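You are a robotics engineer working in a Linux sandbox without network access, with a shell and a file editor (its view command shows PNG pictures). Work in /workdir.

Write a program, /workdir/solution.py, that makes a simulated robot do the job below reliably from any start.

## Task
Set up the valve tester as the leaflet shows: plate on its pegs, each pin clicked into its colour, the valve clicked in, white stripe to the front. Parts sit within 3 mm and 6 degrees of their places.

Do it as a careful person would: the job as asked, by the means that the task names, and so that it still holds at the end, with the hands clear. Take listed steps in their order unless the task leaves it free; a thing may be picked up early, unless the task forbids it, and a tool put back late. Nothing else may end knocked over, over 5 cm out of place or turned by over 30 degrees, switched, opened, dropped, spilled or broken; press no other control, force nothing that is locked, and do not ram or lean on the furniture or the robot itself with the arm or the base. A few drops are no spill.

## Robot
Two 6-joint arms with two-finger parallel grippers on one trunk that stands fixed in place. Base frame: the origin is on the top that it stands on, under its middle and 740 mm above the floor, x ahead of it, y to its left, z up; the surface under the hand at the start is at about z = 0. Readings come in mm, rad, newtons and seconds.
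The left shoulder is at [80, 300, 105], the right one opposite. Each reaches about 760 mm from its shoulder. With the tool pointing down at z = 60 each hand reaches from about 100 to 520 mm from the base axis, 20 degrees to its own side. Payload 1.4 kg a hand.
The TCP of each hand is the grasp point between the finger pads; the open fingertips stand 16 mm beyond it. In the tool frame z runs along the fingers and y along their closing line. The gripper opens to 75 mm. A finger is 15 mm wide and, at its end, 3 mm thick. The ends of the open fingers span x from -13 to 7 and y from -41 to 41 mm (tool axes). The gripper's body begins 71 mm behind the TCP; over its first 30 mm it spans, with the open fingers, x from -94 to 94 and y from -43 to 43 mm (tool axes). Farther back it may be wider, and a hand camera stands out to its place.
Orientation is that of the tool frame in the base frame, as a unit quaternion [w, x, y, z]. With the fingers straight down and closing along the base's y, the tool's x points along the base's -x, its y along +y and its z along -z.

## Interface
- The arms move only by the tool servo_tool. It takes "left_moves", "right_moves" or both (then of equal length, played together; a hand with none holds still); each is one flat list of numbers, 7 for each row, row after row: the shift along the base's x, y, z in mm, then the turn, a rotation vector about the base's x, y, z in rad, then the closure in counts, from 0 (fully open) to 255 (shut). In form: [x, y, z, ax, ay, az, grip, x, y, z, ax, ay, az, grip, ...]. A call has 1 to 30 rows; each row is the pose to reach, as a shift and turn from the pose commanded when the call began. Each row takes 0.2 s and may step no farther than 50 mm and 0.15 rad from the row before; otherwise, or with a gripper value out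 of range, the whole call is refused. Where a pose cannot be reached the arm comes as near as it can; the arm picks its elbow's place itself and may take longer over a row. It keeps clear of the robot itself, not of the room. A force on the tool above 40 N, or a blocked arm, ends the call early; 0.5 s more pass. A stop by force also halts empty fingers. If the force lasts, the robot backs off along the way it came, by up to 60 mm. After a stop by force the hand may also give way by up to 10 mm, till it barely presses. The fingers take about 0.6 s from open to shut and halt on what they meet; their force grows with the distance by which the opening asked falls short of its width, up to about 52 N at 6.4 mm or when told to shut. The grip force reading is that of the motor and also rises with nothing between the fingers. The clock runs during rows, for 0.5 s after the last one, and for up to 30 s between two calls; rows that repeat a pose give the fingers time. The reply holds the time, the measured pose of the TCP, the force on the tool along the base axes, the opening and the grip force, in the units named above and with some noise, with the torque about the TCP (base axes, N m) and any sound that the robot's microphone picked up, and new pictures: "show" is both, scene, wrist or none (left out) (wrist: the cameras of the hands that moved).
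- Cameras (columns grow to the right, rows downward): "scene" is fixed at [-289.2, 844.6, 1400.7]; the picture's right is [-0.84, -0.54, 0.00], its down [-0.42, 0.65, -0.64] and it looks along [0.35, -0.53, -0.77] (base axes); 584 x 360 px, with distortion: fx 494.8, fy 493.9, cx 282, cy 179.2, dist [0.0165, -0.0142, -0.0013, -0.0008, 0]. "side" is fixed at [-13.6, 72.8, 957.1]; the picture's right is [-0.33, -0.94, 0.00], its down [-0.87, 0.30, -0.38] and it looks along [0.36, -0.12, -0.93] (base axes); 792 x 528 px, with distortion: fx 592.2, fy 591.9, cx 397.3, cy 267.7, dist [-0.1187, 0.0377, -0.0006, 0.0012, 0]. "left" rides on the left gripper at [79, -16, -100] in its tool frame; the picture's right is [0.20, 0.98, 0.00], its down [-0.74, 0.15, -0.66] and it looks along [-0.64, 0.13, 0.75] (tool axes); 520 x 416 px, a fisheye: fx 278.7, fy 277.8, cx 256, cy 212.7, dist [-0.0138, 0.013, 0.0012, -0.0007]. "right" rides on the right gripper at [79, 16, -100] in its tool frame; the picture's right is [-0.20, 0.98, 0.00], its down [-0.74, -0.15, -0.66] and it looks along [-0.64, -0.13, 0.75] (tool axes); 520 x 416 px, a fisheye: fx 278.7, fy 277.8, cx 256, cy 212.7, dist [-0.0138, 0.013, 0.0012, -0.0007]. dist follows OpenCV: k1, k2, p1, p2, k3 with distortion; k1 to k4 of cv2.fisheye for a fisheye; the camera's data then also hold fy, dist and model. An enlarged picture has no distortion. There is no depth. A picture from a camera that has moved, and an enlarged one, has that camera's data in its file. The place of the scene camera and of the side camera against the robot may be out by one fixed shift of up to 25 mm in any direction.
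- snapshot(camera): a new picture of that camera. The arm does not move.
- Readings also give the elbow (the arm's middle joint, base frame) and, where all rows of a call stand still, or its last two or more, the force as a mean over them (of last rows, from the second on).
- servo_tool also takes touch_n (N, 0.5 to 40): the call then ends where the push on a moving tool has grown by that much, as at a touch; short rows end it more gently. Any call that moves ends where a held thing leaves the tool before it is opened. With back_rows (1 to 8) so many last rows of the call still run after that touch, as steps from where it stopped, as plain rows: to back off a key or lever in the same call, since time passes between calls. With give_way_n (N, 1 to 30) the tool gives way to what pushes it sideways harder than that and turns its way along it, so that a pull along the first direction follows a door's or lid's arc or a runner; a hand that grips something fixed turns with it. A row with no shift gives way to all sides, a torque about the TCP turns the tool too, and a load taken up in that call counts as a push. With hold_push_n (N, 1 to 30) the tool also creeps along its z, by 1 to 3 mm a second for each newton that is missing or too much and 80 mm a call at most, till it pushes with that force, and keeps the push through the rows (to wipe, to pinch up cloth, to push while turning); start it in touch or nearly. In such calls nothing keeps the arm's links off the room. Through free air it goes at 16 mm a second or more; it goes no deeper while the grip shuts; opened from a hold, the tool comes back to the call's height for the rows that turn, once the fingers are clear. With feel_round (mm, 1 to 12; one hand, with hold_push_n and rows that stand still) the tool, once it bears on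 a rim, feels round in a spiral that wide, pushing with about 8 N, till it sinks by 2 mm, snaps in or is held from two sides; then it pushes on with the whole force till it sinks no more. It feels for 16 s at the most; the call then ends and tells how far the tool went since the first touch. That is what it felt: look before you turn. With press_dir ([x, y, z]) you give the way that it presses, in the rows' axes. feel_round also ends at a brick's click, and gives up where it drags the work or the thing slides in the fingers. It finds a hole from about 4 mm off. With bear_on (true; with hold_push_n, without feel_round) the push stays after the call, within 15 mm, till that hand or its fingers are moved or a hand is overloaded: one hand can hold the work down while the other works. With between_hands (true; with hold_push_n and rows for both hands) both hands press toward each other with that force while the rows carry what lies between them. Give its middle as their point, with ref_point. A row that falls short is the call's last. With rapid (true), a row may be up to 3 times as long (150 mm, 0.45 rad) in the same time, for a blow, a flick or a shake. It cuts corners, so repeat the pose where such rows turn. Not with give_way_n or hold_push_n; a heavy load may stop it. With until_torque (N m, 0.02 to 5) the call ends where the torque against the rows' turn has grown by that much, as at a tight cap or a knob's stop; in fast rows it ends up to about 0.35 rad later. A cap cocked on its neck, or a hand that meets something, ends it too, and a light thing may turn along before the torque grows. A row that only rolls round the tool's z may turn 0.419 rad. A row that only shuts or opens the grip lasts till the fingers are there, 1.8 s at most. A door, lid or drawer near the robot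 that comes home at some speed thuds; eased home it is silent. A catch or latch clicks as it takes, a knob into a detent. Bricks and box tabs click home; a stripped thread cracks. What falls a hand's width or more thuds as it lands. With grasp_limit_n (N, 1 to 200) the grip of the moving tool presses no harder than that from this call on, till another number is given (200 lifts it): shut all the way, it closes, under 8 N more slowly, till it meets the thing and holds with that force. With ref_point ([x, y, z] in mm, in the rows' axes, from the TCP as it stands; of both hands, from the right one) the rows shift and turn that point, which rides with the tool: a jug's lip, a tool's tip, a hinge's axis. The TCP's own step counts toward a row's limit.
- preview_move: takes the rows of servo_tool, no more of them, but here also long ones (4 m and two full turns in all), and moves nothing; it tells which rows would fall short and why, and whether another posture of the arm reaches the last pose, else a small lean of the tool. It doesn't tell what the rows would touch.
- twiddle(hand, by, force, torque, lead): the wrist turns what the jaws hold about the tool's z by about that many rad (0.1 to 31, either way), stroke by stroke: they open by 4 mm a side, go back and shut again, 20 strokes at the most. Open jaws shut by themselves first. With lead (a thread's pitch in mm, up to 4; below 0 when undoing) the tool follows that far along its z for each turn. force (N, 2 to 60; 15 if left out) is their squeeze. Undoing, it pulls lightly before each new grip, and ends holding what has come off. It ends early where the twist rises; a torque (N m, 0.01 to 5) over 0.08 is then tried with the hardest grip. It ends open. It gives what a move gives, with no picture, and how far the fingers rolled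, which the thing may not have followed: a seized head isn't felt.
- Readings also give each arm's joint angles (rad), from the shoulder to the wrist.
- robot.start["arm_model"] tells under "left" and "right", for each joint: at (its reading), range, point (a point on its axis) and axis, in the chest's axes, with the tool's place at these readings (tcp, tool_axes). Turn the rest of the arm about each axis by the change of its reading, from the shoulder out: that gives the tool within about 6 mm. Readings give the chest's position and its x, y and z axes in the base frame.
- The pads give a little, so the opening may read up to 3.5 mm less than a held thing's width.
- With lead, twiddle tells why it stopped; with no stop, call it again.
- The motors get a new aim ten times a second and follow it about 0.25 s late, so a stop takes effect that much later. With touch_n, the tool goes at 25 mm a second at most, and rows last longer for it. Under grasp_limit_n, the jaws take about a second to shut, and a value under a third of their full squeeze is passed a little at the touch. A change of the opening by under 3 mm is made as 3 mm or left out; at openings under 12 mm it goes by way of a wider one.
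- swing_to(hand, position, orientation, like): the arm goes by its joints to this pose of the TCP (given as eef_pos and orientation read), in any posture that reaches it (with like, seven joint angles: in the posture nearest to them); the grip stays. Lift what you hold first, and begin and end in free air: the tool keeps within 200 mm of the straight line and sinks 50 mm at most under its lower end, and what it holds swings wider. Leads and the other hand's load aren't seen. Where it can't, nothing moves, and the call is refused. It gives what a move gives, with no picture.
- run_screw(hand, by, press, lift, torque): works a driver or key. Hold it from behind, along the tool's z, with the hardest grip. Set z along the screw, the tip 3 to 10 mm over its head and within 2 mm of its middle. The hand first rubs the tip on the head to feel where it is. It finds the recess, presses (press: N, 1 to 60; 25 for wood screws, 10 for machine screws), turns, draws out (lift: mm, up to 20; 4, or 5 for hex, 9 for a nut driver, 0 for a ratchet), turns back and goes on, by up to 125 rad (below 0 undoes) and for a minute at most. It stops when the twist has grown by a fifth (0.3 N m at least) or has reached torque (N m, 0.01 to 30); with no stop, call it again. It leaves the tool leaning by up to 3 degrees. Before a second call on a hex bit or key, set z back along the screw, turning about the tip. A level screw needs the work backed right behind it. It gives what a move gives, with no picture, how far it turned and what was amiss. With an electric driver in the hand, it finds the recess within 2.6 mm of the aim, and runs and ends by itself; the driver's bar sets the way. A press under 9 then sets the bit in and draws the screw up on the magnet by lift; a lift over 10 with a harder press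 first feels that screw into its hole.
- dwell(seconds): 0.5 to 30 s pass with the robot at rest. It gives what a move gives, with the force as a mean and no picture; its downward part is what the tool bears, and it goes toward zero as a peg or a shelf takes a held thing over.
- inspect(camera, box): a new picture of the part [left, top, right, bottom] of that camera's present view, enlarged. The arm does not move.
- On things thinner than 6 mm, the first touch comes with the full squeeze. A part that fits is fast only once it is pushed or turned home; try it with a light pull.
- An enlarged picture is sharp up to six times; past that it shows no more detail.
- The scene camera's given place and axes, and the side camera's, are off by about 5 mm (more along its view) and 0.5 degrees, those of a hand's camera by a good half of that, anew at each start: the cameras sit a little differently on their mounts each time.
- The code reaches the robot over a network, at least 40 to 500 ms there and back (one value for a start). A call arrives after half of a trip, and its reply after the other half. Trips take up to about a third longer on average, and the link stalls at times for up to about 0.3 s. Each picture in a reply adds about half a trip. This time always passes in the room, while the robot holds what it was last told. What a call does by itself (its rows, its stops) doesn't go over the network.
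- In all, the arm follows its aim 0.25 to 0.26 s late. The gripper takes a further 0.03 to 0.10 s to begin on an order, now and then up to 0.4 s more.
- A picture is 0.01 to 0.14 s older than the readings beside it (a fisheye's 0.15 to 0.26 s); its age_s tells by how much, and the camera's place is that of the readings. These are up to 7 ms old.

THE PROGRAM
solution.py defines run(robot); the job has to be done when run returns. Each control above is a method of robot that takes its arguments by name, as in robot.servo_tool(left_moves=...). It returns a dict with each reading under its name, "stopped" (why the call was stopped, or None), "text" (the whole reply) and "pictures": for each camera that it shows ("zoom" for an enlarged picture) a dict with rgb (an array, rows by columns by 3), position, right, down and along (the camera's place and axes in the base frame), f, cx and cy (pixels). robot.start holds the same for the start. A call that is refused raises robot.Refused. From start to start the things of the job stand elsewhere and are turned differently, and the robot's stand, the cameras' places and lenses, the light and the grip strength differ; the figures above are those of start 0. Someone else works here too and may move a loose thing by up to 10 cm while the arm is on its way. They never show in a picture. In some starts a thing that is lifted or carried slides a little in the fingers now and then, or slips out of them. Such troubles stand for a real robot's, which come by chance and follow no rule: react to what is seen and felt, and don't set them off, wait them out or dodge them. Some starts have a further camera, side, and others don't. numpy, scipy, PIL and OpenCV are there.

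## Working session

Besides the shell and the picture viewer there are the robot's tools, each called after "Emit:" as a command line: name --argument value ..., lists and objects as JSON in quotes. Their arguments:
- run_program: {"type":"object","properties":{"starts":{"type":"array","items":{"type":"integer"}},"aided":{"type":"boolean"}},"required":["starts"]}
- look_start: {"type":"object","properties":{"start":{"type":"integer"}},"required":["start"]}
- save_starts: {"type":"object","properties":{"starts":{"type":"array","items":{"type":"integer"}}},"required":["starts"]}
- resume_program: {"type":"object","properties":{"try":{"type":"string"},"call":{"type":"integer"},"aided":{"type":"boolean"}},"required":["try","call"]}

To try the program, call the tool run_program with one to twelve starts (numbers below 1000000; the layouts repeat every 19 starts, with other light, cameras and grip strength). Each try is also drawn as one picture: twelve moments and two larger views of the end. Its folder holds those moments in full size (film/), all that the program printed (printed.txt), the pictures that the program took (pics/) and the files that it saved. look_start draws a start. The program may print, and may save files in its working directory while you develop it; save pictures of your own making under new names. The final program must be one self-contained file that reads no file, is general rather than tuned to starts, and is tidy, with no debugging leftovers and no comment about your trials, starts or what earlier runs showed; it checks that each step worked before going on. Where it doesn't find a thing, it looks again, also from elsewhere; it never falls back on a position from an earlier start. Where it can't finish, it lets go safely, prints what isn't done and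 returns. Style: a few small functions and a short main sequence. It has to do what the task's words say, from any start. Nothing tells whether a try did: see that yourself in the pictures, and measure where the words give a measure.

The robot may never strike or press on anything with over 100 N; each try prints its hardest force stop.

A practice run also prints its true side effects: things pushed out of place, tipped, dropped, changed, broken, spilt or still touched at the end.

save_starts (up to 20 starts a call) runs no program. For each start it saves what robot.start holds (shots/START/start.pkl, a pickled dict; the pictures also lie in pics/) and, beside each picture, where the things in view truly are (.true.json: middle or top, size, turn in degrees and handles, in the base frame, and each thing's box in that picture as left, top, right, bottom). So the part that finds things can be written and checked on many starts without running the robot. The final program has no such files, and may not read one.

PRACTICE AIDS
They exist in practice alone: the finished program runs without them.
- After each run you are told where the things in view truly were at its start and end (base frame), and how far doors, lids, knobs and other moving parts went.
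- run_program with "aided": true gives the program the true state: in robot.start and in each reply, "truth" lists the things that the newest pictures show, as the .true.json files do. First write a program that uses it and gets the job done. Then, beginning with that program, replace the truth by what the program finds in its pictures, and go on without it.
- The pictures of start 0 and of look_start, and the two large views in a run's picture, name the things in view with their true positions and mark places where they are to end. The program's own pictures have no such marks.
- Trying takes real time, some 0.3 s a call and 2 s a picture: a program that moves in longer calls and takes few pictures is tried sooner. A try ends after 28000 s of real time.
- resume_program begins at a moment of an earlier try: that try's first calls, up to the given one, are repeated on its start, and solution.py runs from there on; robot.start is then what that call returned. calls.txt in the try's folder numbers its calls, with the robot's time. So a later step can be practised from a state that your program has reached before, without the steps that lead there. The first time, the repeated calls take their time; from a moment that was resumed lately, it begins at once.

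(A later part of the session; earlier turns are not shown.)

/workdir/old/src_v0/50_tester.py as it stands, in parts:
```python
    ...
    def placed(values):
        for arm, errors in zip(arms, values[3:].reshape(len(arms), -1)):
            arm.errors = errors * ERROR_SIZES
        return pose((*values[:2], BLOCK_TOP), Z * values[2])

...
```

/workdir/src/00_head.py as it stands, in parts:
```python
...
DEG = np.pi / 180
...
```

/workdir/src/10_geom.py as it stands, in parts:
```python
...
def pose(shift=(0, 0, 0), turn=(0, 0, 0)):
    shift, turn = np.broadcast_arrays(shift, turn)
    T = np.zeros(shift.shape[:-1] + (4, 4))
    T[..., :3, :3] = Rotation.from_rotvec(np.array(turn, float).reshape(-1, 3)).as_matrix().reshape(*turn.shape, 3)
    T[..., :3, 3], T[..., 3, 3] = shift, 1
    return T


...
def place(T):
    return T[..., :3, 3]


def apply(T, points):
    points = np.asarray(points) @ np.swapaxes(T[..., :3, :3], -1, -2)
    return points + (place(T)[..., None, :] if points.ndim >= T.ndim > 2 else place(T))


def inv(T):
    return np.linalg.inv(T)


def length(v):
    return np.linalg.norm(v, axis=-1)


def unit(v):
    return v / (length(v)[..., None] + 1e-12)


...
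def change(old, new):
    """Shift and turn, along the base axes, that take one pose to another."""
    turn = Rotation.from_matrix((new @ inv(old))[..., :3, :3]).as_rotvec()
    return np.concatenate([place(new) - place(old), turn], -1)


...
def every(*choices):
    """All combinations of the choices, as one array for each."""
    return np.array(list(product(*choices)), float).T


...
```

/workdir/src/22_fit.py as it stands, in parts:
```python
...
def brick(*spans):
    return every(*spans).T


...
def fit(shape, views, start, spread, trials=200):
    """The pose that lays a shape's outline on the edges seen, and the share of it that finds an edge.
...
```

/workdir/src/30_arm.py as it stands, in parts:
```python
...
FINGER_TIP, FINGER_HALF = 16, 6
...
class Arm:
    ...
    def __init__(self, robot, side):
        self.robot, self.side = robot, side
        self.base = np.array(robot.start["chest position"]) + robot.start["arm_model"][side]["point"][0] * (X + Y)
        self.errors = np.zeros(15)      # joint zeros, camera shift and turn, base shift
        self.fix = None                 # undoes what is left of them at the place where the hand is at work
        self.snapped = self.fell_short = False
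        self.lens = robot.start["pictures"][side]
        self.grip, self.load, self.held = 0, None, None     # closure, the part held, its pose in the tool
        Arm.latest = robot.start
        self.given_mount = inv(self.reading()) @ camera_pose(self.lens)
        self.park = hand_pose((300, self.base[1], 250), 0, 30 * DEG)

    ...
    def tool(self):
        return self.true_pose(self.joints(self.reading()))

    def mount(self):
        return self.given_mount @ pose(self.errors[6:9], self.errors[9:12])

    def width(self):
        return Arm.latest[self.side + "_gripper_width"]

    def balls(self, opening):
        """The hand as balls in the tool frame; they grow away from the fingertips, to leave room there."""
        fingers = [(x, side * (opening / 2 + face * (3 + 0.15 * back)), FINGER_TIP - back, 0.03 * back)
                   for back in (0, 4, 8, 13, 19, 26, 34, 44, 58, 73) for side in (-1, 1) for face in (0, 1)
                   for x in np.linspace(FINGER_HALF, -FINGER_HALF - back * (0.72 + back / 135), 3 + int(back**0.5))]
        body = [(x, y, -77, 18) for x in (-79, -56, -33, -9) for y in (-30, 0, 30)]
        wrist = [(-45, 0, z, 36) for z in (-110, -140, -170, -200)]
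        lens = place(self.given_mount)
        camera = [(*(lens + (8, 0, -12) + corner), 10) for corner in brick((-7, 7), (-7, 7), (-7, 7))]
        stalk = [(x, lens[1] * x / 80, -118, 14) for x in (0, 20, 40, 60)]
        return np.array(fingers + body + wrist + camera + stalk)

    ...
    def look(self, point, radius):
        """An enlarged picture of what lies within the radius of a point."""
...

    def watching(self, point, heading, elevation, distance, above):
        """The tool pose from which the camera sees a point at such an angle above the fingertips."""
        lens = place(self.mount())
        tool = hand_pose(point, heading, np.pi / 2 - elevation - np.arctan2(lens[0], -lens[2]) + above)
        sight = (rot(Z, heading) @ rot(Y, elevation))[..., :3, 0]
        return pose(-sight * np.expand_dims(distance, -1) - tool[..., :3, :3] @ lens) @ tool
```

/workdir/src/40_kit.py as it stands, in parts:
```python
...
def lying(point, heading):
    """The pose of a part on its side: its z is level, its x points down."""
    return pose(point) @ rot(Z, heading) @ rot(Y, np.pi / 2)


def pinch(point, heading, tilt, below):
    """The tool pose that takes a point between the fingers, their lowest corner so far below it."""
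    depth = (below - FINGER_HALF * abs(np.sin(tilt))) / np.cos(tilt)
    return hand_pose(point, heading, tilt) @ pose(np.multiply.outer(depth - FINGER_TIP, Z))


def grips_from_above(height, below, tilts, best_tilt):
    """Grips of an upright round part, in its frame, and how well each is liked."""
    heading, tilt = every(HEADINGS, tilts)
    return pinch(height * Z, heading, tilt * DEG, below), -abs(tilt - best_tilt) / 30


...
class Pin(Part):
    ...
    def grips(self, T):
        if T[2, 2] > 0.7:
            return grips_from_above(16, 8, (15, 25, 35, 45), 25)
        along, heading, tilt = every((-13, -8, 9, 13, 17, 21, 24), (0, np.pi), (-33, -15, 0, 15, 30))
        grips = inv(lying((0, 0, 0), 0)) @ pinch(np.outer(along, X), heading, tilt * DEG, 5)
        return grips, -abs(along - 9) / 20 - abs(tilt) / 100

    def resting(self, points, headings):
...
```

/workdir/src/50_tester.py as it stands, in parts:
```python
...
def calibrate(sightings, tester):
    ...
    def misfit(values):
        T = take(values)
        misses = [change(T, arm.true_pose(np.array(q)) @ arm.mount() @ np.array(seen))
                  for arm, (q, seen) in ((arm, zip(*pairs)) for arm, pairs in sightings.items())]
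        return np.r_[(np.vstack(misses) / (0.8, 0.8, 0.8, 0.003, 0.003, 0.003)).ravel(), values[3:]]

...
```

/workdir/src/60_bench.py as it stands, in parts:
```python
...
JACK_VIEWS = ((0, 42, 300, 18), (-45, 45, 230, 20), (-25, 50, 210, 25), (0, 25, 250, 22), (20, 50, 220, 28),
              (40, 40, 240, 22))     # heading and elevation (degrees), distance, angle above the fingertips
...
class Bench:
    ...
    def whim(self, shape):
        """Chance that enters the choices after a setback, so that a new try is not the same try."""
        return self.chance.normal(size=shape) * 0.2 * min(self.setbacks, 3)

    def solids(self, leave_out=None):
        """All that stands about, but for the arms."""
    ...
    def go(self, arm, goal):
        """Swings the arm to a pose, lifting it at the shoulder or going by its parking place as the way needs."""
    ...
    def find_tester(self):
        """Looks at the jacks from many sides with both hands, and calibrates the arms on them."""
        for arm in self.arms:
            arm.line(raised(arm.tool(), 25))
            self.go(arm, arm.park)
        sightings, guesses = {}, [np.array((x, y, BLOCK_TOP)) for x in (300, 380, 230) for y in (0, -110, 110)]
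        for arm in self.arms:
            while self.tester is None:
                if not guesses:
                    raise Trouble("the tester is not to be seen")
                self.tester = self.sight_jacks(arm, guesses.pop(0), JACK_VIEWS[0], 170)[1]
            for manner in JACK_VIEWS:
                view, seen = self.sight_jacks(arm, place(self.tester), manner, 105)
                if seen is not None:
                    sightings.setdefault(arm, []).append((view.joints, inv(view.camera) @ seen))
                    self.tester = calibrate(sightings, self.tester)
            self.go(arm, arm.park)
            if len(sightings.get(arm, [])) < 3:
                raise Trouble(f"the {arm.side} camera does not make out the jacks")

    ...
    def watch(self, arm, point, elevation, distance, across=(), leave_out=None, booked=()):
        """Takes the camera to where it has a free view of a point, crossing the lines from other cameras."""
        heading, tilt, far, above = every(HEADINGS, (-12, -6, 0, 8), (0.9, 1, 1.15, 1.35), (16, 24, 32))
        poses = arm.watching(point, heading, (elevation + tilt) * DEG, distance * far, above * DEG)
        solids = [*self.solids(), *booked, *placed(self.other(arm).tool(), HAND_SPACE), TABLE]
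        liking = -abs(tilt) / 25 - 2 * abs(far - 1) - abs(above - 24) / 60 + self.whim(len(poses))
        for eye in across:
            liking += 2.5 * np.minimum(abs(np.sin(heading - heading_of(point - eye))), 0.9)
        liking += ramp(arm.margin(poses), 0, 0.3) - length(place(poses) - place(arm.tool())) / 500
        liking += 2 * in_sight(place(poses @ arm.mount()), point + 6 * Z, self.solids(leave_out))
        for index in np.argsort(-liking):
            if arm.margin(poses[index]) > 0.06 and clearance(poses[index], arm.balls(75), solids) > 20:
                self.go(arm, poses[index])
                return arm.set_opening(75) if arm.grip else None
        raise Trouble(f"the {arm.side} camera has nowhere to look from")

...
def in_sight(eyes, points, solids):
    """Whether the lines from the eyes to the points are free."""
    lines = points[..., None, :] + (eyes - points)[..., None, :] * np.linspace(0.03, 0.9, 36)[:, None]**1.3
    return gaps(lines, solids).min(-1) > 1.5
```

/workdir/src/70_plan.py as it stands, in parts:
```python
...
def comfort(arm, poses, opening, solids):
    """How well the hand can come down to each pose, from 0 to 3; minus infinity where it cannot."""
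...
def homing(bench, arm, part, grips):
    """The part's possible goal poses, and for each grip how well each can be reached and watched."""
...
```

```bash
cd /workdir && cat src/70_plan.py src/80_skills.py src/90_main.py
```

```text
# ---------------------------------------------------------------- choosing grips

LIFT = 30


def comfort(arm, poses, opening, solids):
    """How well the hand can come down to each pose, from 0 to 3; minus infinity where it cannot."""
    flat, balls = poses.reshape(-1, 4, 4), arm.balls(opening)
    margin = np.minimum(arm.margin(flat), arm.margin(raised(flat, LIFT)))
    room = np.where(margin > 0.07, 6.0, 0)
    lowest = (apply(flat[room > 0], balls[:, :3])[..., 2] - balls[:, 3]).min(-1)
    room[room > 0] *= lowest > np.minimum(place(flat[room > 0])[:, 2] - FINGER_TIP, BOARD) - 1
    for height in (0, 8, 18, LIFT):
        room[room > 1] = np.minimum(room[room > 1], clearance(raised(flat[room > 1], height), balls, solids))
    return np.where(room > 1, room / 3 + ramp(margin, 0, 0.35), -np.inf).reshape(poses.shape[:-2])


def picking(bench, arm, part):
    """The grips of a part, and how well each can be reached with the part in the camera's view."""
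    (grips, liking), solids = part.grips(part.pose), bench.solids(part)
    liking = liking + comfort(arm, part.pose @ grips, part.opening, solids) + bench.whim(len(grips))
    possible = np.isfinite(liking)
    eyes = place(raised(part.pose @ grips[possible], 15) @ arm.mount())
    liking[possible] += 2 * in_sight(eyes[:, None], apply(part.pose, np.outer((2, 12, 22), Z)) + 3 * Z, solids).mean(1)
    return grips, liking


def homing(bench, arm, part, grips):
    """The part's possible goal poses, and for each grip how well each can be reached and watched."""
    goals, solids = bench.tester @ part.goal @ rot(Z, part.spins), bench.solids(part)
    tools = goals @ grips[:, None]
    ease = comfort(arm, tools, part.opening, solids) + bench.whim(len(goals))
    possible = np.isfinite(ease)
    eyes = place(raised(tools[possible], part.depth) @ arm.mount())
    ease[possible] += np.where(in_sight(eyes, place(goals[0]) + 3 * Z, solids), 0, -np.inf)
    return goals, ease


def resting_places(bench, arm, part, next_grips):
    """Free places on the board, first those where the part can best be taken by one of the next grips."""
    x, y, heading = every(np.arange(-80, 150, 25), np.sign(arm.base[1]) * np.arange(160, 350, 25), HEADINGS)
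    rests, solids = part.resting(apply(bench.tester, np.c_[x, y, 0 * x]) * (1, 1, 0), heading), bench.solids(part)
    on_board = abs(apply(inv(bench.tester) @ rests, part.balls[:, :3])[..., :2] - (32, 0)) < (128, 358)
    rests = rests[on_board.all((1, 2)) & (clearance(rests, part.balls, solids) > 14)]
    liking = bench.whim(len(rests)) - length(place(rests) - place(part.pose)) / 200
    if len(next_grips):
        liking += comfort(arm, rests[:, None] @ next_grips, part.opening + 14, solids).max(1).clip(-5)
    return rests[np.argsort(-liking)[:300]]


def plan(bench, part):
    """The arm, its grip, and a place to lay the part down first if no grip serves for the goal as well."""
    choices = []
    for arm in bench.nearest_arms(place(part.pose)):
        grips, picks = picking(bench, arm, part)
        homes = homing(bench, arm, part, grips)[1].max(1)
        hides_the_jacks = isinstance(part, Plate) and part.pose[2, 3] > PANEL
        if np.isfinite(picks + homes).any() and not hides_the_jacks:
            return arm, grips[np.argmax(picks + homes)], None
        if np.isfinite(picks).any():
            choices.append((arm, grips[np.isfinite(picks)], picks[np.isfinite(picks)], grips[np.isfinite(homes)]))
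    for arm, grips, picks, next_grips in choices:
        for rest in resting_places(bench, arm, part, next_grips):
            both = 2 * picks + comfort(arm, rest @ grips, part.opening, bench.solids(part))
            if np.isfinite(both).any():
                return arm, grips[both.argmax()], rest
    raise Trouble(f"no grip reaches the {part.name}")


# ---------------------------------------------------------------- handling

def pick(bench, arm, part, grip):
    """Comes down on a part, looking again on the way, grips it and lifts it."""
    bench.park(bench.other(arm))
    bench.go(arm, raised(part.pose @ grip, LIFT + 8))
    arm.set_opening(part.opening, grasp_limit_n=part.squeeze)
    for height in (LIFT - 4, 12):
        arm.settle(raised(part.pose @ grip, height))
        view = arm.look(apply(part.pose, (0, 0, part.middle)), part.size + 5)
        seen, score = fit(part.shown(part.pose), [view], part.pose, np.multiply(part.spread(part.pose), 0.6), 400)
        if score < 0.3:
            raise Trouble(f"the {part.name} is not where it was")
        part.pose = seen
    arm.settle(part.pose @ grip)
    arm.set_opening(0)
    arm.load, arm.held, part.origin = part, inv(arm.tool()) @ part.pose, part.pose
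    check_hold(arm)
    arm.line(raised(arm.tool(), LIFT + 8), 6)
    check_hold(arm)


def check_hold(arm):
    if arm.width() < 1.5:
        part, arm.load = arm.load, None
        raise Trouble(f"the {part.name} is not between the fingers")


def let_go(arm):
    part, arm.load = arm.load, None
    part.pose = arm.tool() @ arm.held
    arm.set_opening(arm.width() + part.opening - part.thickness + 2)
    arm.line(raised(arm.tool(), LIFT + 8), 6)


def lay_down(bench, arm, rest):
    tool = rest @ inv(arm.held)
    bench.go(arm, raised(tool, LIFT))
    check_hold(arm)
    arm.lower(raised(tool, -2))
    let_go(arm)


def look_at_goal(bench, arm, part):
    """A view of the part's place and what is over it; the landmarks there put the arm's pose right."""
    view = arm.look(place(part.target) + (part.height + part.depth) / 2 * Z, part.size + 12)
    seen = part.tester_in(view, bench.tester)
    if seen is not None:
        fix = bench.tester @ inv(seen)
        arm.fix, view.camera = fix if arm.fix is None else fix @ arm.fix, fix @ view.camera
    if arm.fix is None:
        raise Trouble(f"the {arm.side} camera does not make out the place of the {part.name}")
    return view


def measure(bench, arm, part):
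    """Sees where the held part is, which may have slid in the fingers; returns its shift and turn from its goal."""
    check_hold(arm)
    views = [look_at_goal(bench, one, part) for one in (bench.other(arm), arm)[:part.cameras]]
    shape = [(apply(arm.held, corners), paint) for corners, paint in part.exposed]
    seen, score = best(fit(shape, views, arm.tool(), np.multiply(part.in_hand, scale), 600) for scale in (0.4, 1))
    part.pose = seen @ arm.held
    arm.held = inv(arm.tool()) @ part.pose
    return change(part.target, part.pose)


def line_up(bench, arm, part):
    """Brings the held part to just over its holes."""
    hover = raised(part.target, part.depth + 3)
    for _ in range(6):
        arm.lower(hover @ inv(arm.held))
        off = measure(bench, arm, part)
        aside = length(off[:2]) + part.size * abs(off[5]) * (len(part.spins) == 1)
        if aside < 1.2 and length(off[3:5]) < 2 * DEG or off[2] < part.depth - 4:
            return
        arm.hop(pose(0.3 * off[:3] * (1, 1, 0)) @ hover @ inv(arm.held))


def bring_over(bench, arm, part):
    """Sets the other hand's camera to watch the part's place, and carries the part there."""
    goals, ease = homing(bench, arm, part, inv(arm.held)[None])
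    if ease.max() == -np.inf:
        raise Trouble(f"the {part.name} cannot reach its place in this grip")
    part.target, watcher = goals[ease.argmax()], bench.other(arm)
    low, high = raised(part.target @ inv(arm.held), np.array([0, part.depth + 24]))
    bench.watch(watcher, place(part.target), part.elevation, 220 + part.size, [place(low @ arm.mount())], part,
                placed(low, HAND_SPACE) + placed(high, HAND_SPACE))
    look_at_goal(bench, watcher, part)
    bench.go(arm, high)
    arm.lower(raised(low, part.depth + 12))
    measure(bench, arm, part)


def insert(bench, arm, part):
    """Guides the held part into its holes and pushes it home; it is let go only when it is seen to be there."""
    bring_over(bench, arm, part)
    arm.snapped = False
    for _ in range(4):
        line_up(bench, arm, part)
        if arm.lower(raised(part.target, part.depth - 7) @ inv(arm.held)) < 3:
            arm.lower(raised(part.target, part.seat) @ inv(arm.held))
            arm.push(part.pushes)
            if arm.snapped or measure(bench, arm, part)[2] < 1.5:
                return let_go(arm)
        arm.line(raised(part.target, part.depth + 15) @ inv(arm.held), 4)
    raise Trouble(f"the {part.name} does not find its way in")


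def check_place(bench, arm, part):
    """Looks whether the part stands in its place now that it is let go."""
    views = [look_at_goal(bench, one, part) for one in (bench.other(arm), arm)[:part.cameras]]
    spread = 1.5, 1.5, 2, 0.02, 0.02, 0.03
    part.pose, score = best(fit(part.shown(T), views, T, spread) for T in raised(part.target, np.array([0, 5])))
    off = change(part.target, part.pose)
    if score < 0.3 or length(off[:3]) > 2.8 or length(off[3:]) > 5.5 * DEG:
        raise Trouble(f"the {part.name} does not sit in its place")
    return off


def back_off(bench, put_back):
    """Takes a held part back over where it came from, or puts it down there, and draws the other hand away."""
    for arm in bench.arms:
        arm.fix = None
        if arm.load and arm.width() < 1.5:
            arm.load = None
        if arm.load or arm.tool()[2, 3] < 140:
            arm.line(raised(arm.tool(), LIFT), 6)
    for arm in sorted(bench.arms, key=lambda arm: arm.load is not None):
        if arm.load and put_back:
            lay_down(bench, arm, arm.load.origin)
        bench.go(arm, raised(arm.load.origin, LIFT + 8) @ inv(arm.held) if arm.load else arm.park)


def install(bench, part):
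    """Gets a part into its place, beginning anew where a step does not work."""
    bench.setbacks = troubled = 0
    for _ in range(12):
        try:
            if troubled:
                troubled = back_off(bench, put_back=bench.setbacks % 3 == 0)
            if not any(arm.load for arm in bench.arms):
                bench.find(part)
                arm, grip, rest = plan(bench, part)
                pick(bench, arm, part, grip)
                if rest is not None:
                    lay_down(bench, arm, rest)
                    continue
            insert(bench, arm, part)
            off = check_place(bench, arm, part)
            for arm in bench.arms:
                arm.fix = None
            return off
        except Trouble as trouble:
            print(f"Setback: {trouble}.")
            bench.setbacks, troubled = bench.setbacks + 1, True
    raise Trouble(f"the {part.name} will not go into its place")


def run(robot):
    bench = Bench(robot)
    try:
        bench.find_tester()
        for region in REGIONS[:2]:
            bench.survey(region)
        for part in bench.parts:
            install(bench, part)
            bench.done.append(part)
    except Trouble as trouble:
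        print(f"Stopped: {trouble}. Not in place:", ", ".join(p.name for p in bench.parts if p not in bench.done))
    back_off(bench, put_back=True)
```

```bash
cd /workdir && cat dev/harness.py dev/sum.py dev/tools.py dev/data.py dev/fake.py; cat tmp/t16.py; cat tmp/t12.py; ls runs | tail -30
```

```text
import pickle as _pk, time as _time, traceback as _tb, sys as _sys
np.set_printoptions(precision=1, suppress=True, linewidth=200)
_f = open('out.txt', 'w'); _N = [0, 0]; _S = {}
D6 = np.array([1, 1, 1, 57.3, 57.3, 57.3])
def P(*a):
    print(f"[{_N[0]} {Arm.latest['time']:.0f}s]" if Arm.latest else '', *a, file=_f, flush=True)
def _overlay(v, items):
    im = np.nan_to_num(v.rgb).astype(np.uint8)[..., ::-1].copy()
    for j, (shape, T) in enumerate(items):
        eye = apply(inv(T), v.camera[:3, 3])
        for corners, _ in shape:
            for u in np.clip(v.project(apply(T, outline(corners, eye)[0])), -1000, 2000):
                cv2.circle(im, (int(u[0] * 16), int(u[1] * 16)), 14, [(255, 0, 255), (0, 255, 0)][j % 2], -1, cv2.LINE_AA, 4)
    return im
def _wrap(owner, name, after=None, before=None):
    get = (lambda: owner[name]) if isinstance(owner, dict) else (lambda: getattr(owner, name))
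    try: f = get()
    except (KeyError, AttributeError): return
    def g(*a, **k):
        if before: before(*a, **k)
        t = _time.process_time(); r = f(*a, **k); _S['cpu'] = _time.process_time() - t
        if after: after(r, *a, **k)
        return r
    owner.__setitem__(name, g) if isinstance(owner, dict) else setattr(owner, name, g)
class _Robot:
    def __init__(self, r): self._r, self.start, self.Refused = r, r.start, r.Refused
    def __getattr__(self, name):
        f = getattr(self._r, name)
        def g(**k):
            r = f(**k); _N[0] += 1
            if name == 'servo_tool':
                side = 'left' if 'left_moves' in k else 'right'; m = np.reshape(k[side + '_moves'], (-1, 7))
                opts = {a: b for a, b in k.items() if not a.endswith('moves')}
                extra = {a[-30:]: b for a, b in r.items() if a not in self.start and b is not None and 'stops so' not in a and 'mean force' not in a and 'joints allow' not in a}
                if opts or r['stopped'] or extra or _S.get('loud') or m[-1, 6] != _S.get(side):
                    print(f"   [{_N[0]} {r['time']:.0f}s] {side[0]} n{len(m)}", m[-1, :3], opts or '', 'pos', np.array(r[side + '_eef_pos']), 'F', np.array(r[side + '_ft_force']),
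                          'w', r[side + '_gripper_width'], r['stopped'] or '', extra or '', file=_f, flush=True)
                _S[side] = m[-1, 6]
            return r
        return g
def _looked(v, arm, point, radius):
    _N[1] += 1; v.n = _N[1]; v.side = arm.side; v.width = arm.width(); v.given = v.camera.copy()
    d = dict(v.__dict__); d['rgb'] = cv2.imencode('.png', v.rgb.astype(np.uint8))[1]; _pk.dump(d, open(f'v{v.n:03}.pkl', 'wb'))
def _caller(n):
    f = _sys._getframe(n)
    while f.f_code.co_name.startswith('<') or f.f_code.co_name == 'best': f = f.f_back
    return f.f_code.co_name
def _fitted(r, shape, views, start, spread, trials=0):
    caller = _caller(3)
    if caller in ('spot', 'guesses', 'note', 'study'): return
    _pk.dump(dict(caller=caller, views=[(v.n, v.camera) for v in views], start=start, spread=spread, result=r, part=_S.get('part'), held=[a.held for a in _S['bench'].arms if a.load]), _log); _log.flush()
    if caller == 'tester_in': views[0].reg = f'{views[0].side[0]}{views[0].n} {r[1]:.2f} {change(start, r[0])[:3]}'; views[0].lm = shape, r[0]; return
    key = views[0].n
    if _S.get('key') == key and r[1] <= _S['score']: return
    P(f'  fit {caller}', [getattr(v, 'reg', v.n) for v in views] if _S.get('key') != key else 'better', f'{r[1]:.2f}', 'moved', change(start, r[0]) * D6)
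    _S.update(key=key, score=r[1])
    for v in views: cv2.imwrite(f'o{v.n:03}.jpg', _overlay(v, [(shape, r[0])] + ([(v.lm[0], _S['bench'].tester)] if hasattr(v, 'lm') else [])))
def _spotted(r, b, part, views, area, hints=()):
    T, sc = r
    if sc > 0.33 and (hints or _caller(4) == 'survey' or part.pose is None or length(place(T) - place(part.pose)) > 8):
        P(f'  {"STUDY" if hints else "seen"} {part.name} v{views[0].n} {sc:.2f}', place(T), 'z-axis', (T[:3, 2] * 100).round(), f'hd {np.degrees(heading_of(T[:, 0] if T[2, 2] > .7 else T[:, 2])):.0f}')
    if hints and T is not None:
        for v in views: cv2.imwrite(f'o{v.n:03}.jpg', _overlay(v, [(part.shown(T), T)] + [(CUP[1:], pose(c)) for c in b.cups]))
def _planned(r, bench, part):
    t = part.pose @ r[1]
    P(f'plan {part.name} {_S["cpu"]:.1f}s', r[0].side, 'tool z', (t[:3, 2] * 100).round(), 'x', (t[:3, 0] * 100).round(), 'grip', place(r[1]), 'rest', None if r[2] is None else place(r[2]))
_log = open('fits.pkl', 'wb'); _G = globals(); _fit = fit
_wrap(Arm, 'push', lambda *a: _S.update(loud=0), lambda *a: _S.update(loud=0)); _wrap(Arm, 'lower', lambda r, a, g: r < 1.3 or P('     blocked at', change(g, a.tool())[:3]))
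_wrap(Arm, 'look', _looked); _wrap(_G, 'fit', _fitted); fit.__wrapped__ = _fit; _wrap(Bench, 'spot', _spotted); _wrap(_G, 'plan', _planned)
_wrap(_G, 'measure', lambda r, *a, **k: P('     off', r * D6))
_wrap(_G, 'install', None, lambda b, p: (_S.update(part=p.name, bench=b), P('=====', p.name)))
for _n in ('pick', 'insert', 'lay_down', 'let_go', 'line_up', 'back_off'): _wrap(_G, _n, None, lambda *a, _n=_n, **k: P('--', _n))
_wrap(_G, 'check_place', lambda r, *a: P('inserted', r * D6 if r is not None else ''))
_wrap(Plate, 'tester_in', lambda r, p, v, t: r is None or P('  jacks', v.n, change(t, r) * D6))
_wrap(Bench, 'survey', lambda r, b, region: P('survey', region, f'{_S["cpu"]:.1f}s cups', [tuple(c[:2].round().astype(int).tolist()) for c in b.cups]))
_wrap(Bench, 'find_tester', lambda r, b: (P('tester', place(b.tester), np.degrees(heading_of(b.tester[:, 0])).round(1)), _pk.dump(dict(T=b.tester, errors=[a.errors for a in b.arms]), open('cal.pkl', 'wb'))))
def _dump(name):
    b = _S.get('bench')
    if b: _pk.dump(dict(tester=b.tester, cups=b.cups, poses=[p.pose for p in b.parts], targets=[p.target for p in b.parts], done=[b.parts.index(p) for p in b.done], go=_S.get('go'),
                        arms=[dict(errors=a.errors, fix=a.fix, held=a.held, load=a.load and b.parts.index(a.load)) for a in b.arms],
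                        latest={k: v for k, v in Arm.latest.items() if k != 'pictures'}), open(f'{name}{_N[0]}.pkl', 'wb'))
_wrap(Bench, 'go', None, lambda b, a, g: _S.update(go=(a.side, g), bench=b)); _wrap(_G, 'plan', None, lambda *a: _dump('plan'))
Trouble.__init__ = lambda self, *a: (Exception.__init__(self, *a), P('TROUBLE', *a), _dump('trouble'))[0]
_install = install
def install(b, p):
    _bo = _G['back_off']
    def bo(b, put_back):
        if b.setbacks > 4: raise KeyError
        return _bo(b, put_back)
    _G['back_off'] = bo
    try: return _install(b, p)
    except KeyError:
        P('GAVE UP', p.name); _bo(b, True)
        if p.name == 'plate': raise Trouble('plate')
        if p.pose is None: p.pose = pose((0, 0, 2000))
    finally: _G['back_off'] = _bo
_run = run
def run(robot):
    _pk.dump({k: v for k, v in robot.start.items()}, open('start.pkl', 'wb'))
    try: _run(_Robot(robot))
    except Trouble: pass
    except Exception: P('CRASH', _tb.format_exc())
    P('end; pictures', _N[1], 'cpu', round(_time.process_time()))
import sys,glob,re
for d in sorted(glob.glob('/workdir/runs/'+sys.argv[1]+'*'),key=lambda s:int(s.split('start')[-1])):
    n=int(d.split('start')[-1]); s=f'{n}(L{n%19}):'
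    try: L=open(d+'/out.txt').read().split('\n')
    except FileNotFoundError: print(s,'none'); continue
    for l in L:
        c=re.match(r'\s*\[(\d+)',l); c=c.group(1) if c else ''
        if '=====' in l: s+=' |'+l.split('===== ')[1][:3]
        elif '-- lay_down' in l: s+=' lay'
        elif 'TROUBLE' in l: s+=f' !{c}:'+l.split('TROUBLE ')[1].replace('the ','')[:42]
        elif 'GAVE UP' in l or 'CRASH' in l: s+=' '+l.split('] ')[1][:7]
        elif 'heard' in l and 'snap' not in l: s+=f' <{c}:'+l.split("'heard': ")[1][:-1]+'>'
        elif 'inserted' in l: s+=' ok'
        elif 'blocked at' in l and float(l.split()[-1].strip('[]') or l.split()[-2])>4.5: s+=' b'
        elif 'end;' in l: s+=' '+l.replace('end; pictures','pics')
    print(s)
import glob,pickle,sys,os
sys.path.insert(0,'/workdir/tmp')
from mont import mont
exec(''.join(open(f).read() for f in sorted(glob.glob('/workdir/src/*.py'))))
np.set_printoptions(precision=2, suppress=True, linewidth=170)
def unpack(d):
    v=View.__new__(View); v.__dict__.update(d); v.rgb=v.rgb.astype(np.float32); return v
def load(f): return unpack(pickle.load(open(f,'rb')))
def ortho(v,T,x0,x1,y0,y1,s,step=10,gain=1):
    u,w=np.meshgrid(np.arange(x0,x1,1/s),np.arange(y0,y1,1/s))
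    im=np.nan_to_num(v.sample(apply(T,np.stack([u,w,0*u],-1)))[0])
    im=np.clip(im*gain,0,255).astype(np.uint8)[...,::-1].copy(); o=im.copy()
    for x in range(int(np.ceil(x0/step))*step,int(x1),step):
        cv2.line(o,(int((x-x0)*s),0),(int((x-x0)*s),9999),(255,255,255),1); cv2.putText(im,str(x),(int((x-x0)*s)+1,10),0,.35,(0,255,255))
    for y in range(int(np.ceil(y0/step))*step,int(y1),step):
        cv2.line(o,(0,int((y-y0)*s)),(9999,int((y-y0)*s)),(255,255,255),1); cv2.putText(im,str(y),(0,int((y-y0)*s)-2),0,.35,(0,255,255))
    return cv2.addWeighted(im,.7,o,.3,0)
def plane(o,a,b):
    T=np.eye(4); T[:3,0]=a; T[:3,1]=b; T[:3,2]=np.cross(a,b); T[:3,3]=o; return T
def runs(pat): return sorted(glob.glob('/workdir/runs/'+pat), key=lambda s:(s.split('/')[-1][:3], int(s.split('start')[-1])))
class Rb: pass
def cal(d):
    c=pickle.load(open(d+'/cal.pkl','rb')); rb=Rb(); rb.start=pickle.load(open(d+'/start.pkl','rb'))
    arms={s:Arm(rb,s) for s in ('left','right')}
    for a,e in zip(arms.values(),c['errors']): a.errors=e
    tr={t['name']:t for t in rb.start['truth']}
    return arms,c,tr
def reload(d,name,arms):
    v=load(f'{d}/{name}.pkl'); a=arms[v.side]; v.tool=a.true_pose(a.joints(v.reading)); v.camera=v.tool@a.mount(); return v
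def overlay(v,items,crop=None,gain=1,size=None):
    im=np.clip(np.nan_to_num(v.rgb)*gain,0,255).astype(np.uint8)[...,::-1].copy(); k=1; o=np.zeros(2)
    if crop is not None:
        c=v.project(np.array(crop[0],float)); r=crop[1]*v.f/np.linalg.norm(v.camera[:3,3]-crop[0]); size=size or 520; k=size/2/r; o=c-r
        im=cv2.warpAffine(im,np.array([[k,0,-o[0]*k],[0,k,-o[1]*k]]),(size,size),flags=cv2.INTER_CUBIC)
    for j,(shape,T) in enumerate(items):
        eye=apply(inv(T),v.camera[:3,3])
        for corners,_ in shape:
            p,out=outline(corners,eye)
            for u in (v.project(apply(T,p))-o)*k: cv2.circle(im,(int(u[0]*16),int(u[1]*16)),16,[(255,0,255),(0,255,0),(255,255,0)][j%3],-1,cv2.LINE_AA,4)
    return im
def true_pose(T,tr,name):
    tc=np.array(tr['card valve tester']['centre']); t=tr[name]
    return T@pose(np.array(t['centre'])-(tc[0]-35,tc[1],BLOCK_TOP),Z*(t['yaw']+90)*DEG)
def tune(build,params,cases,steps,rounds=3):
    """cases: [views,T,spread]; coordinate search on the fit score"""
    params=dict(params)
    def total(p,upd=False):
        s=0
        for c in cases:
            T,sc=fit(build(p,*c[3:]),c[0],c[1],c[2],1.5); s+=sc
            if upd: c[1]=T
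        return s/len(cases)
    for r in range(rounds):
        total(params,True)
        for k,st in steps.items():
            ds=np.array([-2,-1,0,1,2])*st/1.6**r
            sc=np.array([total({**params,k:params[k]+d}) for d in ds]); w=np.exp((sc-sc.max())/(.25*np.ptp(sc)+1e-9)); params[k]=round(float(params[k]+w@ds/w.sum()),2)
        print(params,round(total(params),3),flush=True)
    return params

def state(d,name):
    s=pickle.load(open(f'{d}/{name}.pkl','rb')); rb=Rb(); rb.start=pickle.load(open(d+'/start.pkl','rb')); b=Bench(rb)
    b.tester,b.cups,b.done=s['tester'],s['cups'],[b.parts[i] for i in s['done']]
    for p,T,G in zip(b.parts,s['poses'],s['targets']): p.pose,p.target=T,G
    for a,e in zip(b.arms,s['arms']): a.errors,a.fix,a.held,a.load=e['errors'],e.get('fix'),e['held'],None if e['load'] is None else b.parts[e['load']]
    Arm.latest=s['latest']; return b,s
def view(d,n):
    v=View.__new__(View); v.__dict__.update(pickle.load(open(f'{d}/v{n:03}.pkl','rb'))); v.rgb=cv2.imdecode(v.rgb,1).astype(np.float32); v.painted={}; return v
def fits(d):
    f=open(d+'/fits.pkl','rb'); out=[]
    while True:
        try: out.append(pickle.load(f))
        except EOFError: return out
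exec(open('/workdir/dev/tools.py').read())
import re,json,time
CUPS=dict(green=(-32,-180),red=(-32,-230),black=(-32,-280),yellow=(18,-205),blue=(18,-255))
def bench_of(d):
    c=pickle.load(open(d+'/cal.pkl','rb')); rb=Rb(); rb.start=pickle.load(open(d+'/start.pkl','rb')); b=Bench(rb); b.tester=c['T']
    for a,e in zip(b.arms,c['errors']): a.errors=e
    return b
def truth_of(d):
    n=int(d.split('start')[-1])%19; f=sorted(glob.glob(f'/workdir/shots/{n}/**/*scene*.true.json',recursive=True))[0]
    t=json.load(open(f)); t=t if isinstance(t,list) else t.get('things',t)
    return {x['name']:x for x in t}
def surveys(d):
    """(region, first view number, index of the part at work)"""
    out=[]; k=-1; last=None
    for l in open(d+'/out.txt'):
        if '=====' in l: k+=1
        m=re.search(r'seen .* v(\d+) ',l)
        if m: last=int(m[1])
        m=re.search(r'survey \((-?\d+), (-?\d+)\)',l)
        if m:
            if last: out.append(((int(m[1]),int(m[2])),last,k))
            last=None
        if '] plan ' in l:
            if last: out.append(('study',last,k))
            last=None
    return out
# dry run of the planner on the true layouts
exec(open('/workdir/dev/tools.py').read())
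import time
def make(tx,ty):
    rb=Rb(); rb.start=pickle.load(open('/workdir/shots/0/start.pkl','rb')); b=Bench(rb)
    for a in b.arms:
        a.at=a.park; a.tool=lambda a=a: a.at; a.follow=lambda path,a=a: setattr(a,'at',path[-1]); a.width=lambda a=a: 12 if a.load else 75
    b.tester=pose((tx-37,ty,BLOCK_TOP))
    cups=dict(green=(-70,-180),red=(-70,-230),black=(-70,-280),yellow=(-20,-205),blue=(-20,-255))
    b.cups=[np.array((tx+x,ty+y,31.)) for x,y in cups.values()]
    for p in b.parts[1:6]: x,y=cups[p.name.split()[0]]; p.pose=pose((tx+x,ty+y,31))
    b.parts[0].pose=pose((tx-5,ty+262,11),Z*np.random.rand()*6.3); b.parts[6].pose=pose((tx+60,ty-225,27),Z*25*DEG)
    return b
def desc(a,t): return f'[t{np.degrees(np.arccos(-t[2,2]))*np.sign(-t[2,0]):.0f} h{np.degrees(heading_of(-t[:,0] if abs(t[2,0])<.9 else t[:,2])):.0f} m{a.margin(t):.2f}]'
def lie(b,p,rng):
    cup=place(p.pose)
    while True:
        T=lying(cup*(1,1,0)+17*Z,rng.random()*6.28)@pose((0,rng.choice((-1,1))*(14+rng.exponential(2)),-rng.uniform(-10,26)))
        if clearance(T,p.balls,b.solids(p))>-.5: p.pose=T; return
def solve(b,p,show=True):
    s=p.name[:4]; n=0; t0=time.time()
    try:
        for k in range(4):
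            a,g,rest=plan(b,p); w=b.other(a); b.park(w); b.go(a,raised(p.pose@g,LIFT+8)); a.load,a.held=p,inv(g)
            s+=f' {a.side[0]}{desc(a,p.pose@g)}'; n+=1
            if rest is None:
                goals,e=homing(b,a,p,g[None]); p.target=goals[e.argmax()]; low,high=raised(p.target@g,np.array([0,p.depth+24]))
                b.watch(w,place(p.target),p.elevation,220+p.size,[place(low@a.mount())],p,placed(low,HAND_SPACE)+placed(high,HAND_SPACE)); b.go(a,high)
                v=place(w.at@w.mount())-place(p.target); u=place(low@a.mount())-place(p.target); cr=abs(np.sin(heading_of(v)-heading_of(u)))
                vis=in_sight(place(w.at@w.mount()),place(p.target)+2*Z,b.solids(p))
                s+=f'->{desc(a,low)} watch d{length(v):.0f} e{np.degrees(np.arcsin(v[2]/length(v))):.0f} x{cr:.2f}{"" if vis else " HIDDEN"}'; p.pose=p.target; a.load=None
                if cr<.7 or not vis: n+=5
                break
            b.go(a,raised(rest@g,LIFT)); a.load=None
            s+=f' al{apply(g,(0,0,11))[2]:.0f} rest{apply(inv(b.tester),place(rest))[:2].round()}'; p.pose=rest
        else: s+=' LOOP'; n=9
    except Trouble as e: s+=f' FAIL {e}'; n=9
    if n>=9: p.pose=b.tester@p.goal
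    for a in b.arms: a.load=None
    b.done.append(p)
    if show or n>2: print(place(b.tester)[:2],s,f'{time.time()-t0:.0f}s',flush=True)
    return n
if __name__=='__main__':
    rng=np.random.default_rng(int(sys.argv[2])); N=[]
    for ty in (-75,-25,25,75):
        b=make(int(sys.argv[1]),ty)
        for i in rng.choice(5,3,replace=False): lie(b,b.parts[1+i],rng)
        N.append([solve(b,p,False) for p in b.parts])
    print(N)
exec(open('/workdir/dev/data.py').read())
def fingers(w,p):
    return [(np.array([(x,s*(w/2+p['gap']+face*(p['t0']+p['t1']*b)),16-b) for b in (0,24) for face in (0,1) for x in (6,-p['x0']-p['x1']*b)]),dark) for s in (-1,1)]
P=dict(gap=0,t0=2.5,t1=.17,x0=6,x1=.85); cases=[]; names=[]
for d in runs('015*')+runs('014*'):
    b=bench_of(d); seen=set()
    for f in fits(d):
        if f['caller']=='pick' and f['part'] in('plate','valve') and f['part'] not in seen:
            v=view(d,f['views'][0][0]); a=b.arms[v.side=='right']; v.camera=a.given_mount; seen.add(f['part'])
            px=v.project(np.array([(0,s*v.width/2,8) for s in (-1,1)]))
            if not ((px>5)&(px<515)).all(): continue
            T,s=fit(fingers(v.width,P),[v],pose(),(2.5,2.5,2.5,0,0,0),600); cases.append([[v],T,(1,1,1,0,0,0),v.width]); names.append((d[-3:],v.side,place(a.given_mount@pose(a.errors[6:9],a.errors[9:12])@inv(a.given_mount)@pose((0,0,16)))-(0,0,16)))
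import builtins
_f=fit; fit=lambda sh,v,T,sp,r=0:_f(sh,v,T,sp,8)
P=tune(lambda p,w:fingers(w,p),P,cases,dict(gap=.3,t0=.3,t1=.02,x0=1,x1=.1),3)
R=[]
for c,n in zip(cases,names):
    T,s=_f(fingers(c[3],P),c[0],pose(),(2.5,2.5,2.5,0,0,0),600); print(n[:2],c[3],f'{s:.2f}',-place(T),n[2]); R.append(place(T))
print(np.mean(R,0),np.std(R,0))
cv2.imwrite('tmp/a.png',np.hstack([overlay(c[0][0],[(fingers(c[3],P),c[1])],crop=(np.array((0,0,5.)),32),size=400,gain=1.5) for c in cases[:3]]))
__name__='x'
exec(open('/workdir/dev/fake.py').read())
rng=np.random.default_rng(0); cases=[]
for tx in (312,362):
  for ty in (-75,-25,25,75):
    for k in range(8):
        b=make(tx,ty); I=rng.choice(5,2,replace=False)
        for i in I: lie(b,b.parts[1+i],rng)
        for j in range(I[0]): b.parts[1+j].pose=None
        cases.append((b,b.parts[1+I[0]]))
def test(name,alongs,tilts,yaws=(0,),opening=21,sides=(0,),own=False):
    ok=[]
    for b,p in cases:
        along,heading,tilt,yaw,side=every(alongs,(0,np.pi),tilts,yaws,sides)
        G=inv(lying((0,0,0),0))@pinch(np.outer(along,X)+np.outer(side,Y),heading+yaw*DEG,tilt*DEG,5)
        ok.append(np.isfinite(comfort(b.arms[1],p.pose@G,opening,b.solids(None if own else p))).any())
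    print(name,len(ok)-sum(ok),'of',len(ok),flush=True); return np.array(ok)
A=(-13,-8,9,13,17,21,24); T=(-33,-15,0,15,30)
a=test('now',A,T)
B=(-19,-16,-12,-8,9,13,17,21,24,26); T2=(-33,-25,-15,0,15,30)
b2=test('more',B,T2)
c=test('narrow shaft',(-19,-16,-12,-8),T2,opening=12); print((~(b2|c)).sum())
c=test('narrow',B,T2,opening=17); print((~(b2|c)).sum())
c=test('yaw15',B,T2,(-15,15),own=True); print((~(b2|c)).sum())
c=test('yaw shaft',(-19,-16,-12),T2,(-40,-20,20,40),own=True); print((~(b2|c)).sum())
c=test('yaw shaft12',(-19,-16,-12),T2,(-40,-20,20,40),own=True,opening=15); print((~(b2|c)).sum())
c=test('side',(-19,-16,-12,-8),T2,sides=(-6,6),own=True); print((~(b2|c)).sum())
c=test('ends',(2.5,),(-30,-15,0,15,30),(90,),opening=52,own=True); print((~(b2|c)).sum())
008_start3
008_start4
008_start48
008_start51
008_start52
008_start72
009_start5
009_start8
010_start5
010_start8
010_start9
011_start5
011_start8
012_start5
012_start8
013_start5
013_start8
014_start5
014_start8
015_start101
015_start102
015_start104
015_start105
015_start106
015_start95
015_start96
015_start97
015_start98
015_start99
016_start104
```

View /workdir/start0/pics/000_side.png

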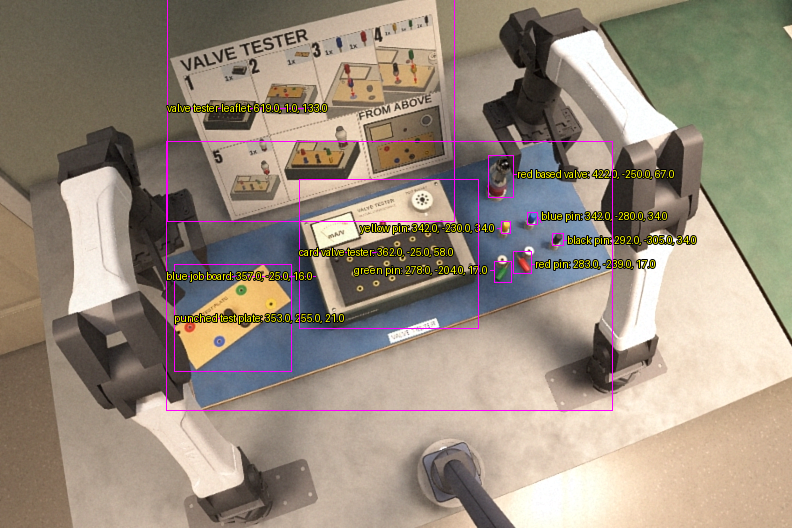

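```bash
cd /workdir && python3 - <<'E'
import re
def sub(f,a,b,n=1):
    s=open(f).read(); assert s.count(a)>=1,(f,a); open(f,'w').write(s.replace(a,b,n))
f='src/30_arm.py'
sub(f,"        self.snapped = self.fell_short = False\n","        self.tcp_seen = None            # where the camera sees the TCP, in its own frame\n        self.snapped = self.fell_short = False\n")
sub(f,"face * (3 + 0.15 * back))","face * min(2.6 + 0.1 * back + 0.003 * back**2, 14))")
sub(f,"    def watching(self","""    def sight_fingers(self):
        \"\"\"Finds the open fingers in the camera's picture, which tells how the camera sits on the hand.\"\"\"
        view = self.look(apply(self.tool(), 6 * Z), 54)
        fingers = [(np.array([(x, side * (self.width() / 2 + face * (2.45 + 0.19 * back)), FINGER_TIP - back)
                              for back in (0, 24) for face in (0, 1) for x in (FINGER_HALF, -5.5 - 0.8 * back)]), dark)
                   for side in (-1, 1)]
        seen, score = fit(fingers, [view], view.tool, (3, 3, 3, 0, 0, 0), 600)
        if score > 0.42:
            self.tcp_seen = place(inv(view.camera) @ seen)

    def watching(self""")
f='src/50_tester.py'
sub(f,"        return np.r_[(np.vstack(misses) / (0.8, 0.8, 0.8, 0.003, 0.003, 0.003)).ravel(), values[3:]]",
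"""        fingers = [apply(arm.mount(), arm.tcp_seen) / 0.4 for arm in sightings if arm.tcp_seen is not None]
        return np.r_[(np.vstack(misses) / (0.8, 0.8, 0.8, 0.003, 0.003, 0.003)).ravel(), np.ravel(fingers), values[3:]]""")
f='src/60_bench.py'
sub(f,"            for manner in JACK_VIEWS:\n","            for manner in JACK_VIEWS:\n                if arm.tcp_seen is None:\n                    arm.sight_fingers()\n")
sub(f,"            self.go(arm, arm.park)\n        sightings","            self.go(arm, arm.park)\n            arm.sight_fingers()\n        sightings")
sub(f,"""        liking += 2 * in_sight(place(poses @ arm.mount()), point + 6 * Z, self.solids(leave_out))
""","""        eyes, near = place(poses @ arm.mount())[:, None], point + brick((-4, 4), (-4, 4), (3,))
        liking += 3 * in_sight(eyes, near, self.solids(leave_out)).mean(1)
""")
f='src/40_kit.py'
sub(f,"""        along, heading, tilt = every((-13, -8, 9, 13, 17, 21, 24), (0, np.pi), (-33, -15, 0, 15, 30))
        grips = inv(lying((0, 0, 0), 0)) @ pinch(np.outer(along, X), heading, tilt * DEG, 5)
        return grips, -abs(along - 9) / 20 - abs(tilt) / 100
""","""        along, heading, skew, tilt = every((-19, -16, -12, -8, 9, 13, 17, 21, 24, 26), (0, 180), (-15, 0, 15),
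                                           (-33, -25, -15, 0, 15, 30))
        grips = inv(lying((0, 0, 0), 0)) @ pinch(np.outer(along, X), (heading + skew) * DEG, tilt * DEG, 5)
        return grips, -abs(along - 9) / 20 - abs(tilt) / 100 - abs(skew) / 15
""")
sub(f,"def grips_from_above(","""def seated(held):
    \"\"\"Where a round part comes to lie in the tool when the fingers close on it: its axis midway between them.\"\"\"
    axis = held[..., :3, 2]
    nearest = place(held) - axis * (place(held) * axis).sum(-1, keepdims=True)
    return pose(nearest * (X + Z), np.cross(axis, unit(axis * (X + Z)))) @ pose(-nearest) @ held


def grips_from_above(""")
f='src/70_plan.py'
sub(f,"""    (grips, liking), solids = part.grips(part.pose), bench.solids(part)
    liking = liking + comfort(arm, part.pose @ grips, part.opening, solids) + bench.whim(len(grips))
""","""    (grips, liking), solids = part.grips(part.pose), bench.solids(part)
    itself = placed(part.pose, part.solids) if part.pose[2, 2] < 0.7 else []
    liking = liking + comfort(arm, part.pose @ grips, part.opening, solids + itself) + bench.whim(len(grips))
""")
sub(f,"""        homes = homing(bench, arm, part, grips)[1].max(1)
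""","""        holds = inv(seated(inv(grips)))
        homes = homing(bench, arm, part, holds)[1].max(1)
""")
sub(f,"""            choices.append((arm, grips[np.isfinite(picks)], picks[np.isfinite(picks)], grips[np.isfinite(homes)]))
    for arm, grips, picks, next_grips in choices:
""","""            square = length(change(grips, holds)) < 0.01
            choices.append((arm, grips[np.isfinite(picks)], picks[np.isfinite(picks)], grips[np.isfinite(homes) & square]))
    for arm, grips, picks, next_grips in choices:
""")
sub(f,"comfort(arm, rest @ grips, part.opening","comfort(arm, rest @ inv(seated(inv(grips))), part.opening")
f='src/80_skills.py'
sub(f,"part, inv(arm.tool()) @ part.pose, part.pose","part, seated(inv(arm.tool()) @ part.pose), part.pose")
f='dev/fake.py'
sub(f,"a.load,a.held=p,inv(g)","g=inv(seated(inv(g))); a.load,a.held=p,inv(g)")
E
(time python3 dev/fake.py 312 0) > tmp/f1.txt 2>&1 & (time python3 dev/fake.py 362 1) > tmp/f2.txt 2>&1; wait; cat tmp/f1.txt tmp/f2.txt
```

```text
[275. -25.] plat l[t10 h95 m0.18]->[t10 h-120 m0.21] watch d325 e34 x0.64 1s
[275. -25.] blue r[t-25 h-28 m0.18] al-20 rest[  20. -310.] r[t0 h90 m0.56] al9 rest[  20. -310.] r[t-25 h-75 m0.38]->[t65 h30 m0.62] watch d250 e19 x0.92 55s
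[275.  75.] yell FAIL no grip reaches the yellow pin 4s
[[1, 1, 1, 2, 2, 2, 1], [6, 3, 2, 1, 1, 1, 1], [1, 1, 2, 1, 2, 1, 1], [1, 1, 1, 9, 1, 1, 1]]

real	4m29.556s
user	3m30.149s
sys	0m12.266s
[325.  75.] blue FAIL no grip reaches the blue pin 4s
[[2, 1, 2, 2, 1, 1, 1], [1, 2, 2, 1, 2, 1, 1], [1, 2, 1, 2, 1, 1, 1], [1, 9, 2, 2, 1, 1, 1]]

real	4m53.802s
user	3m59.588s
sys	0m14.836s
```

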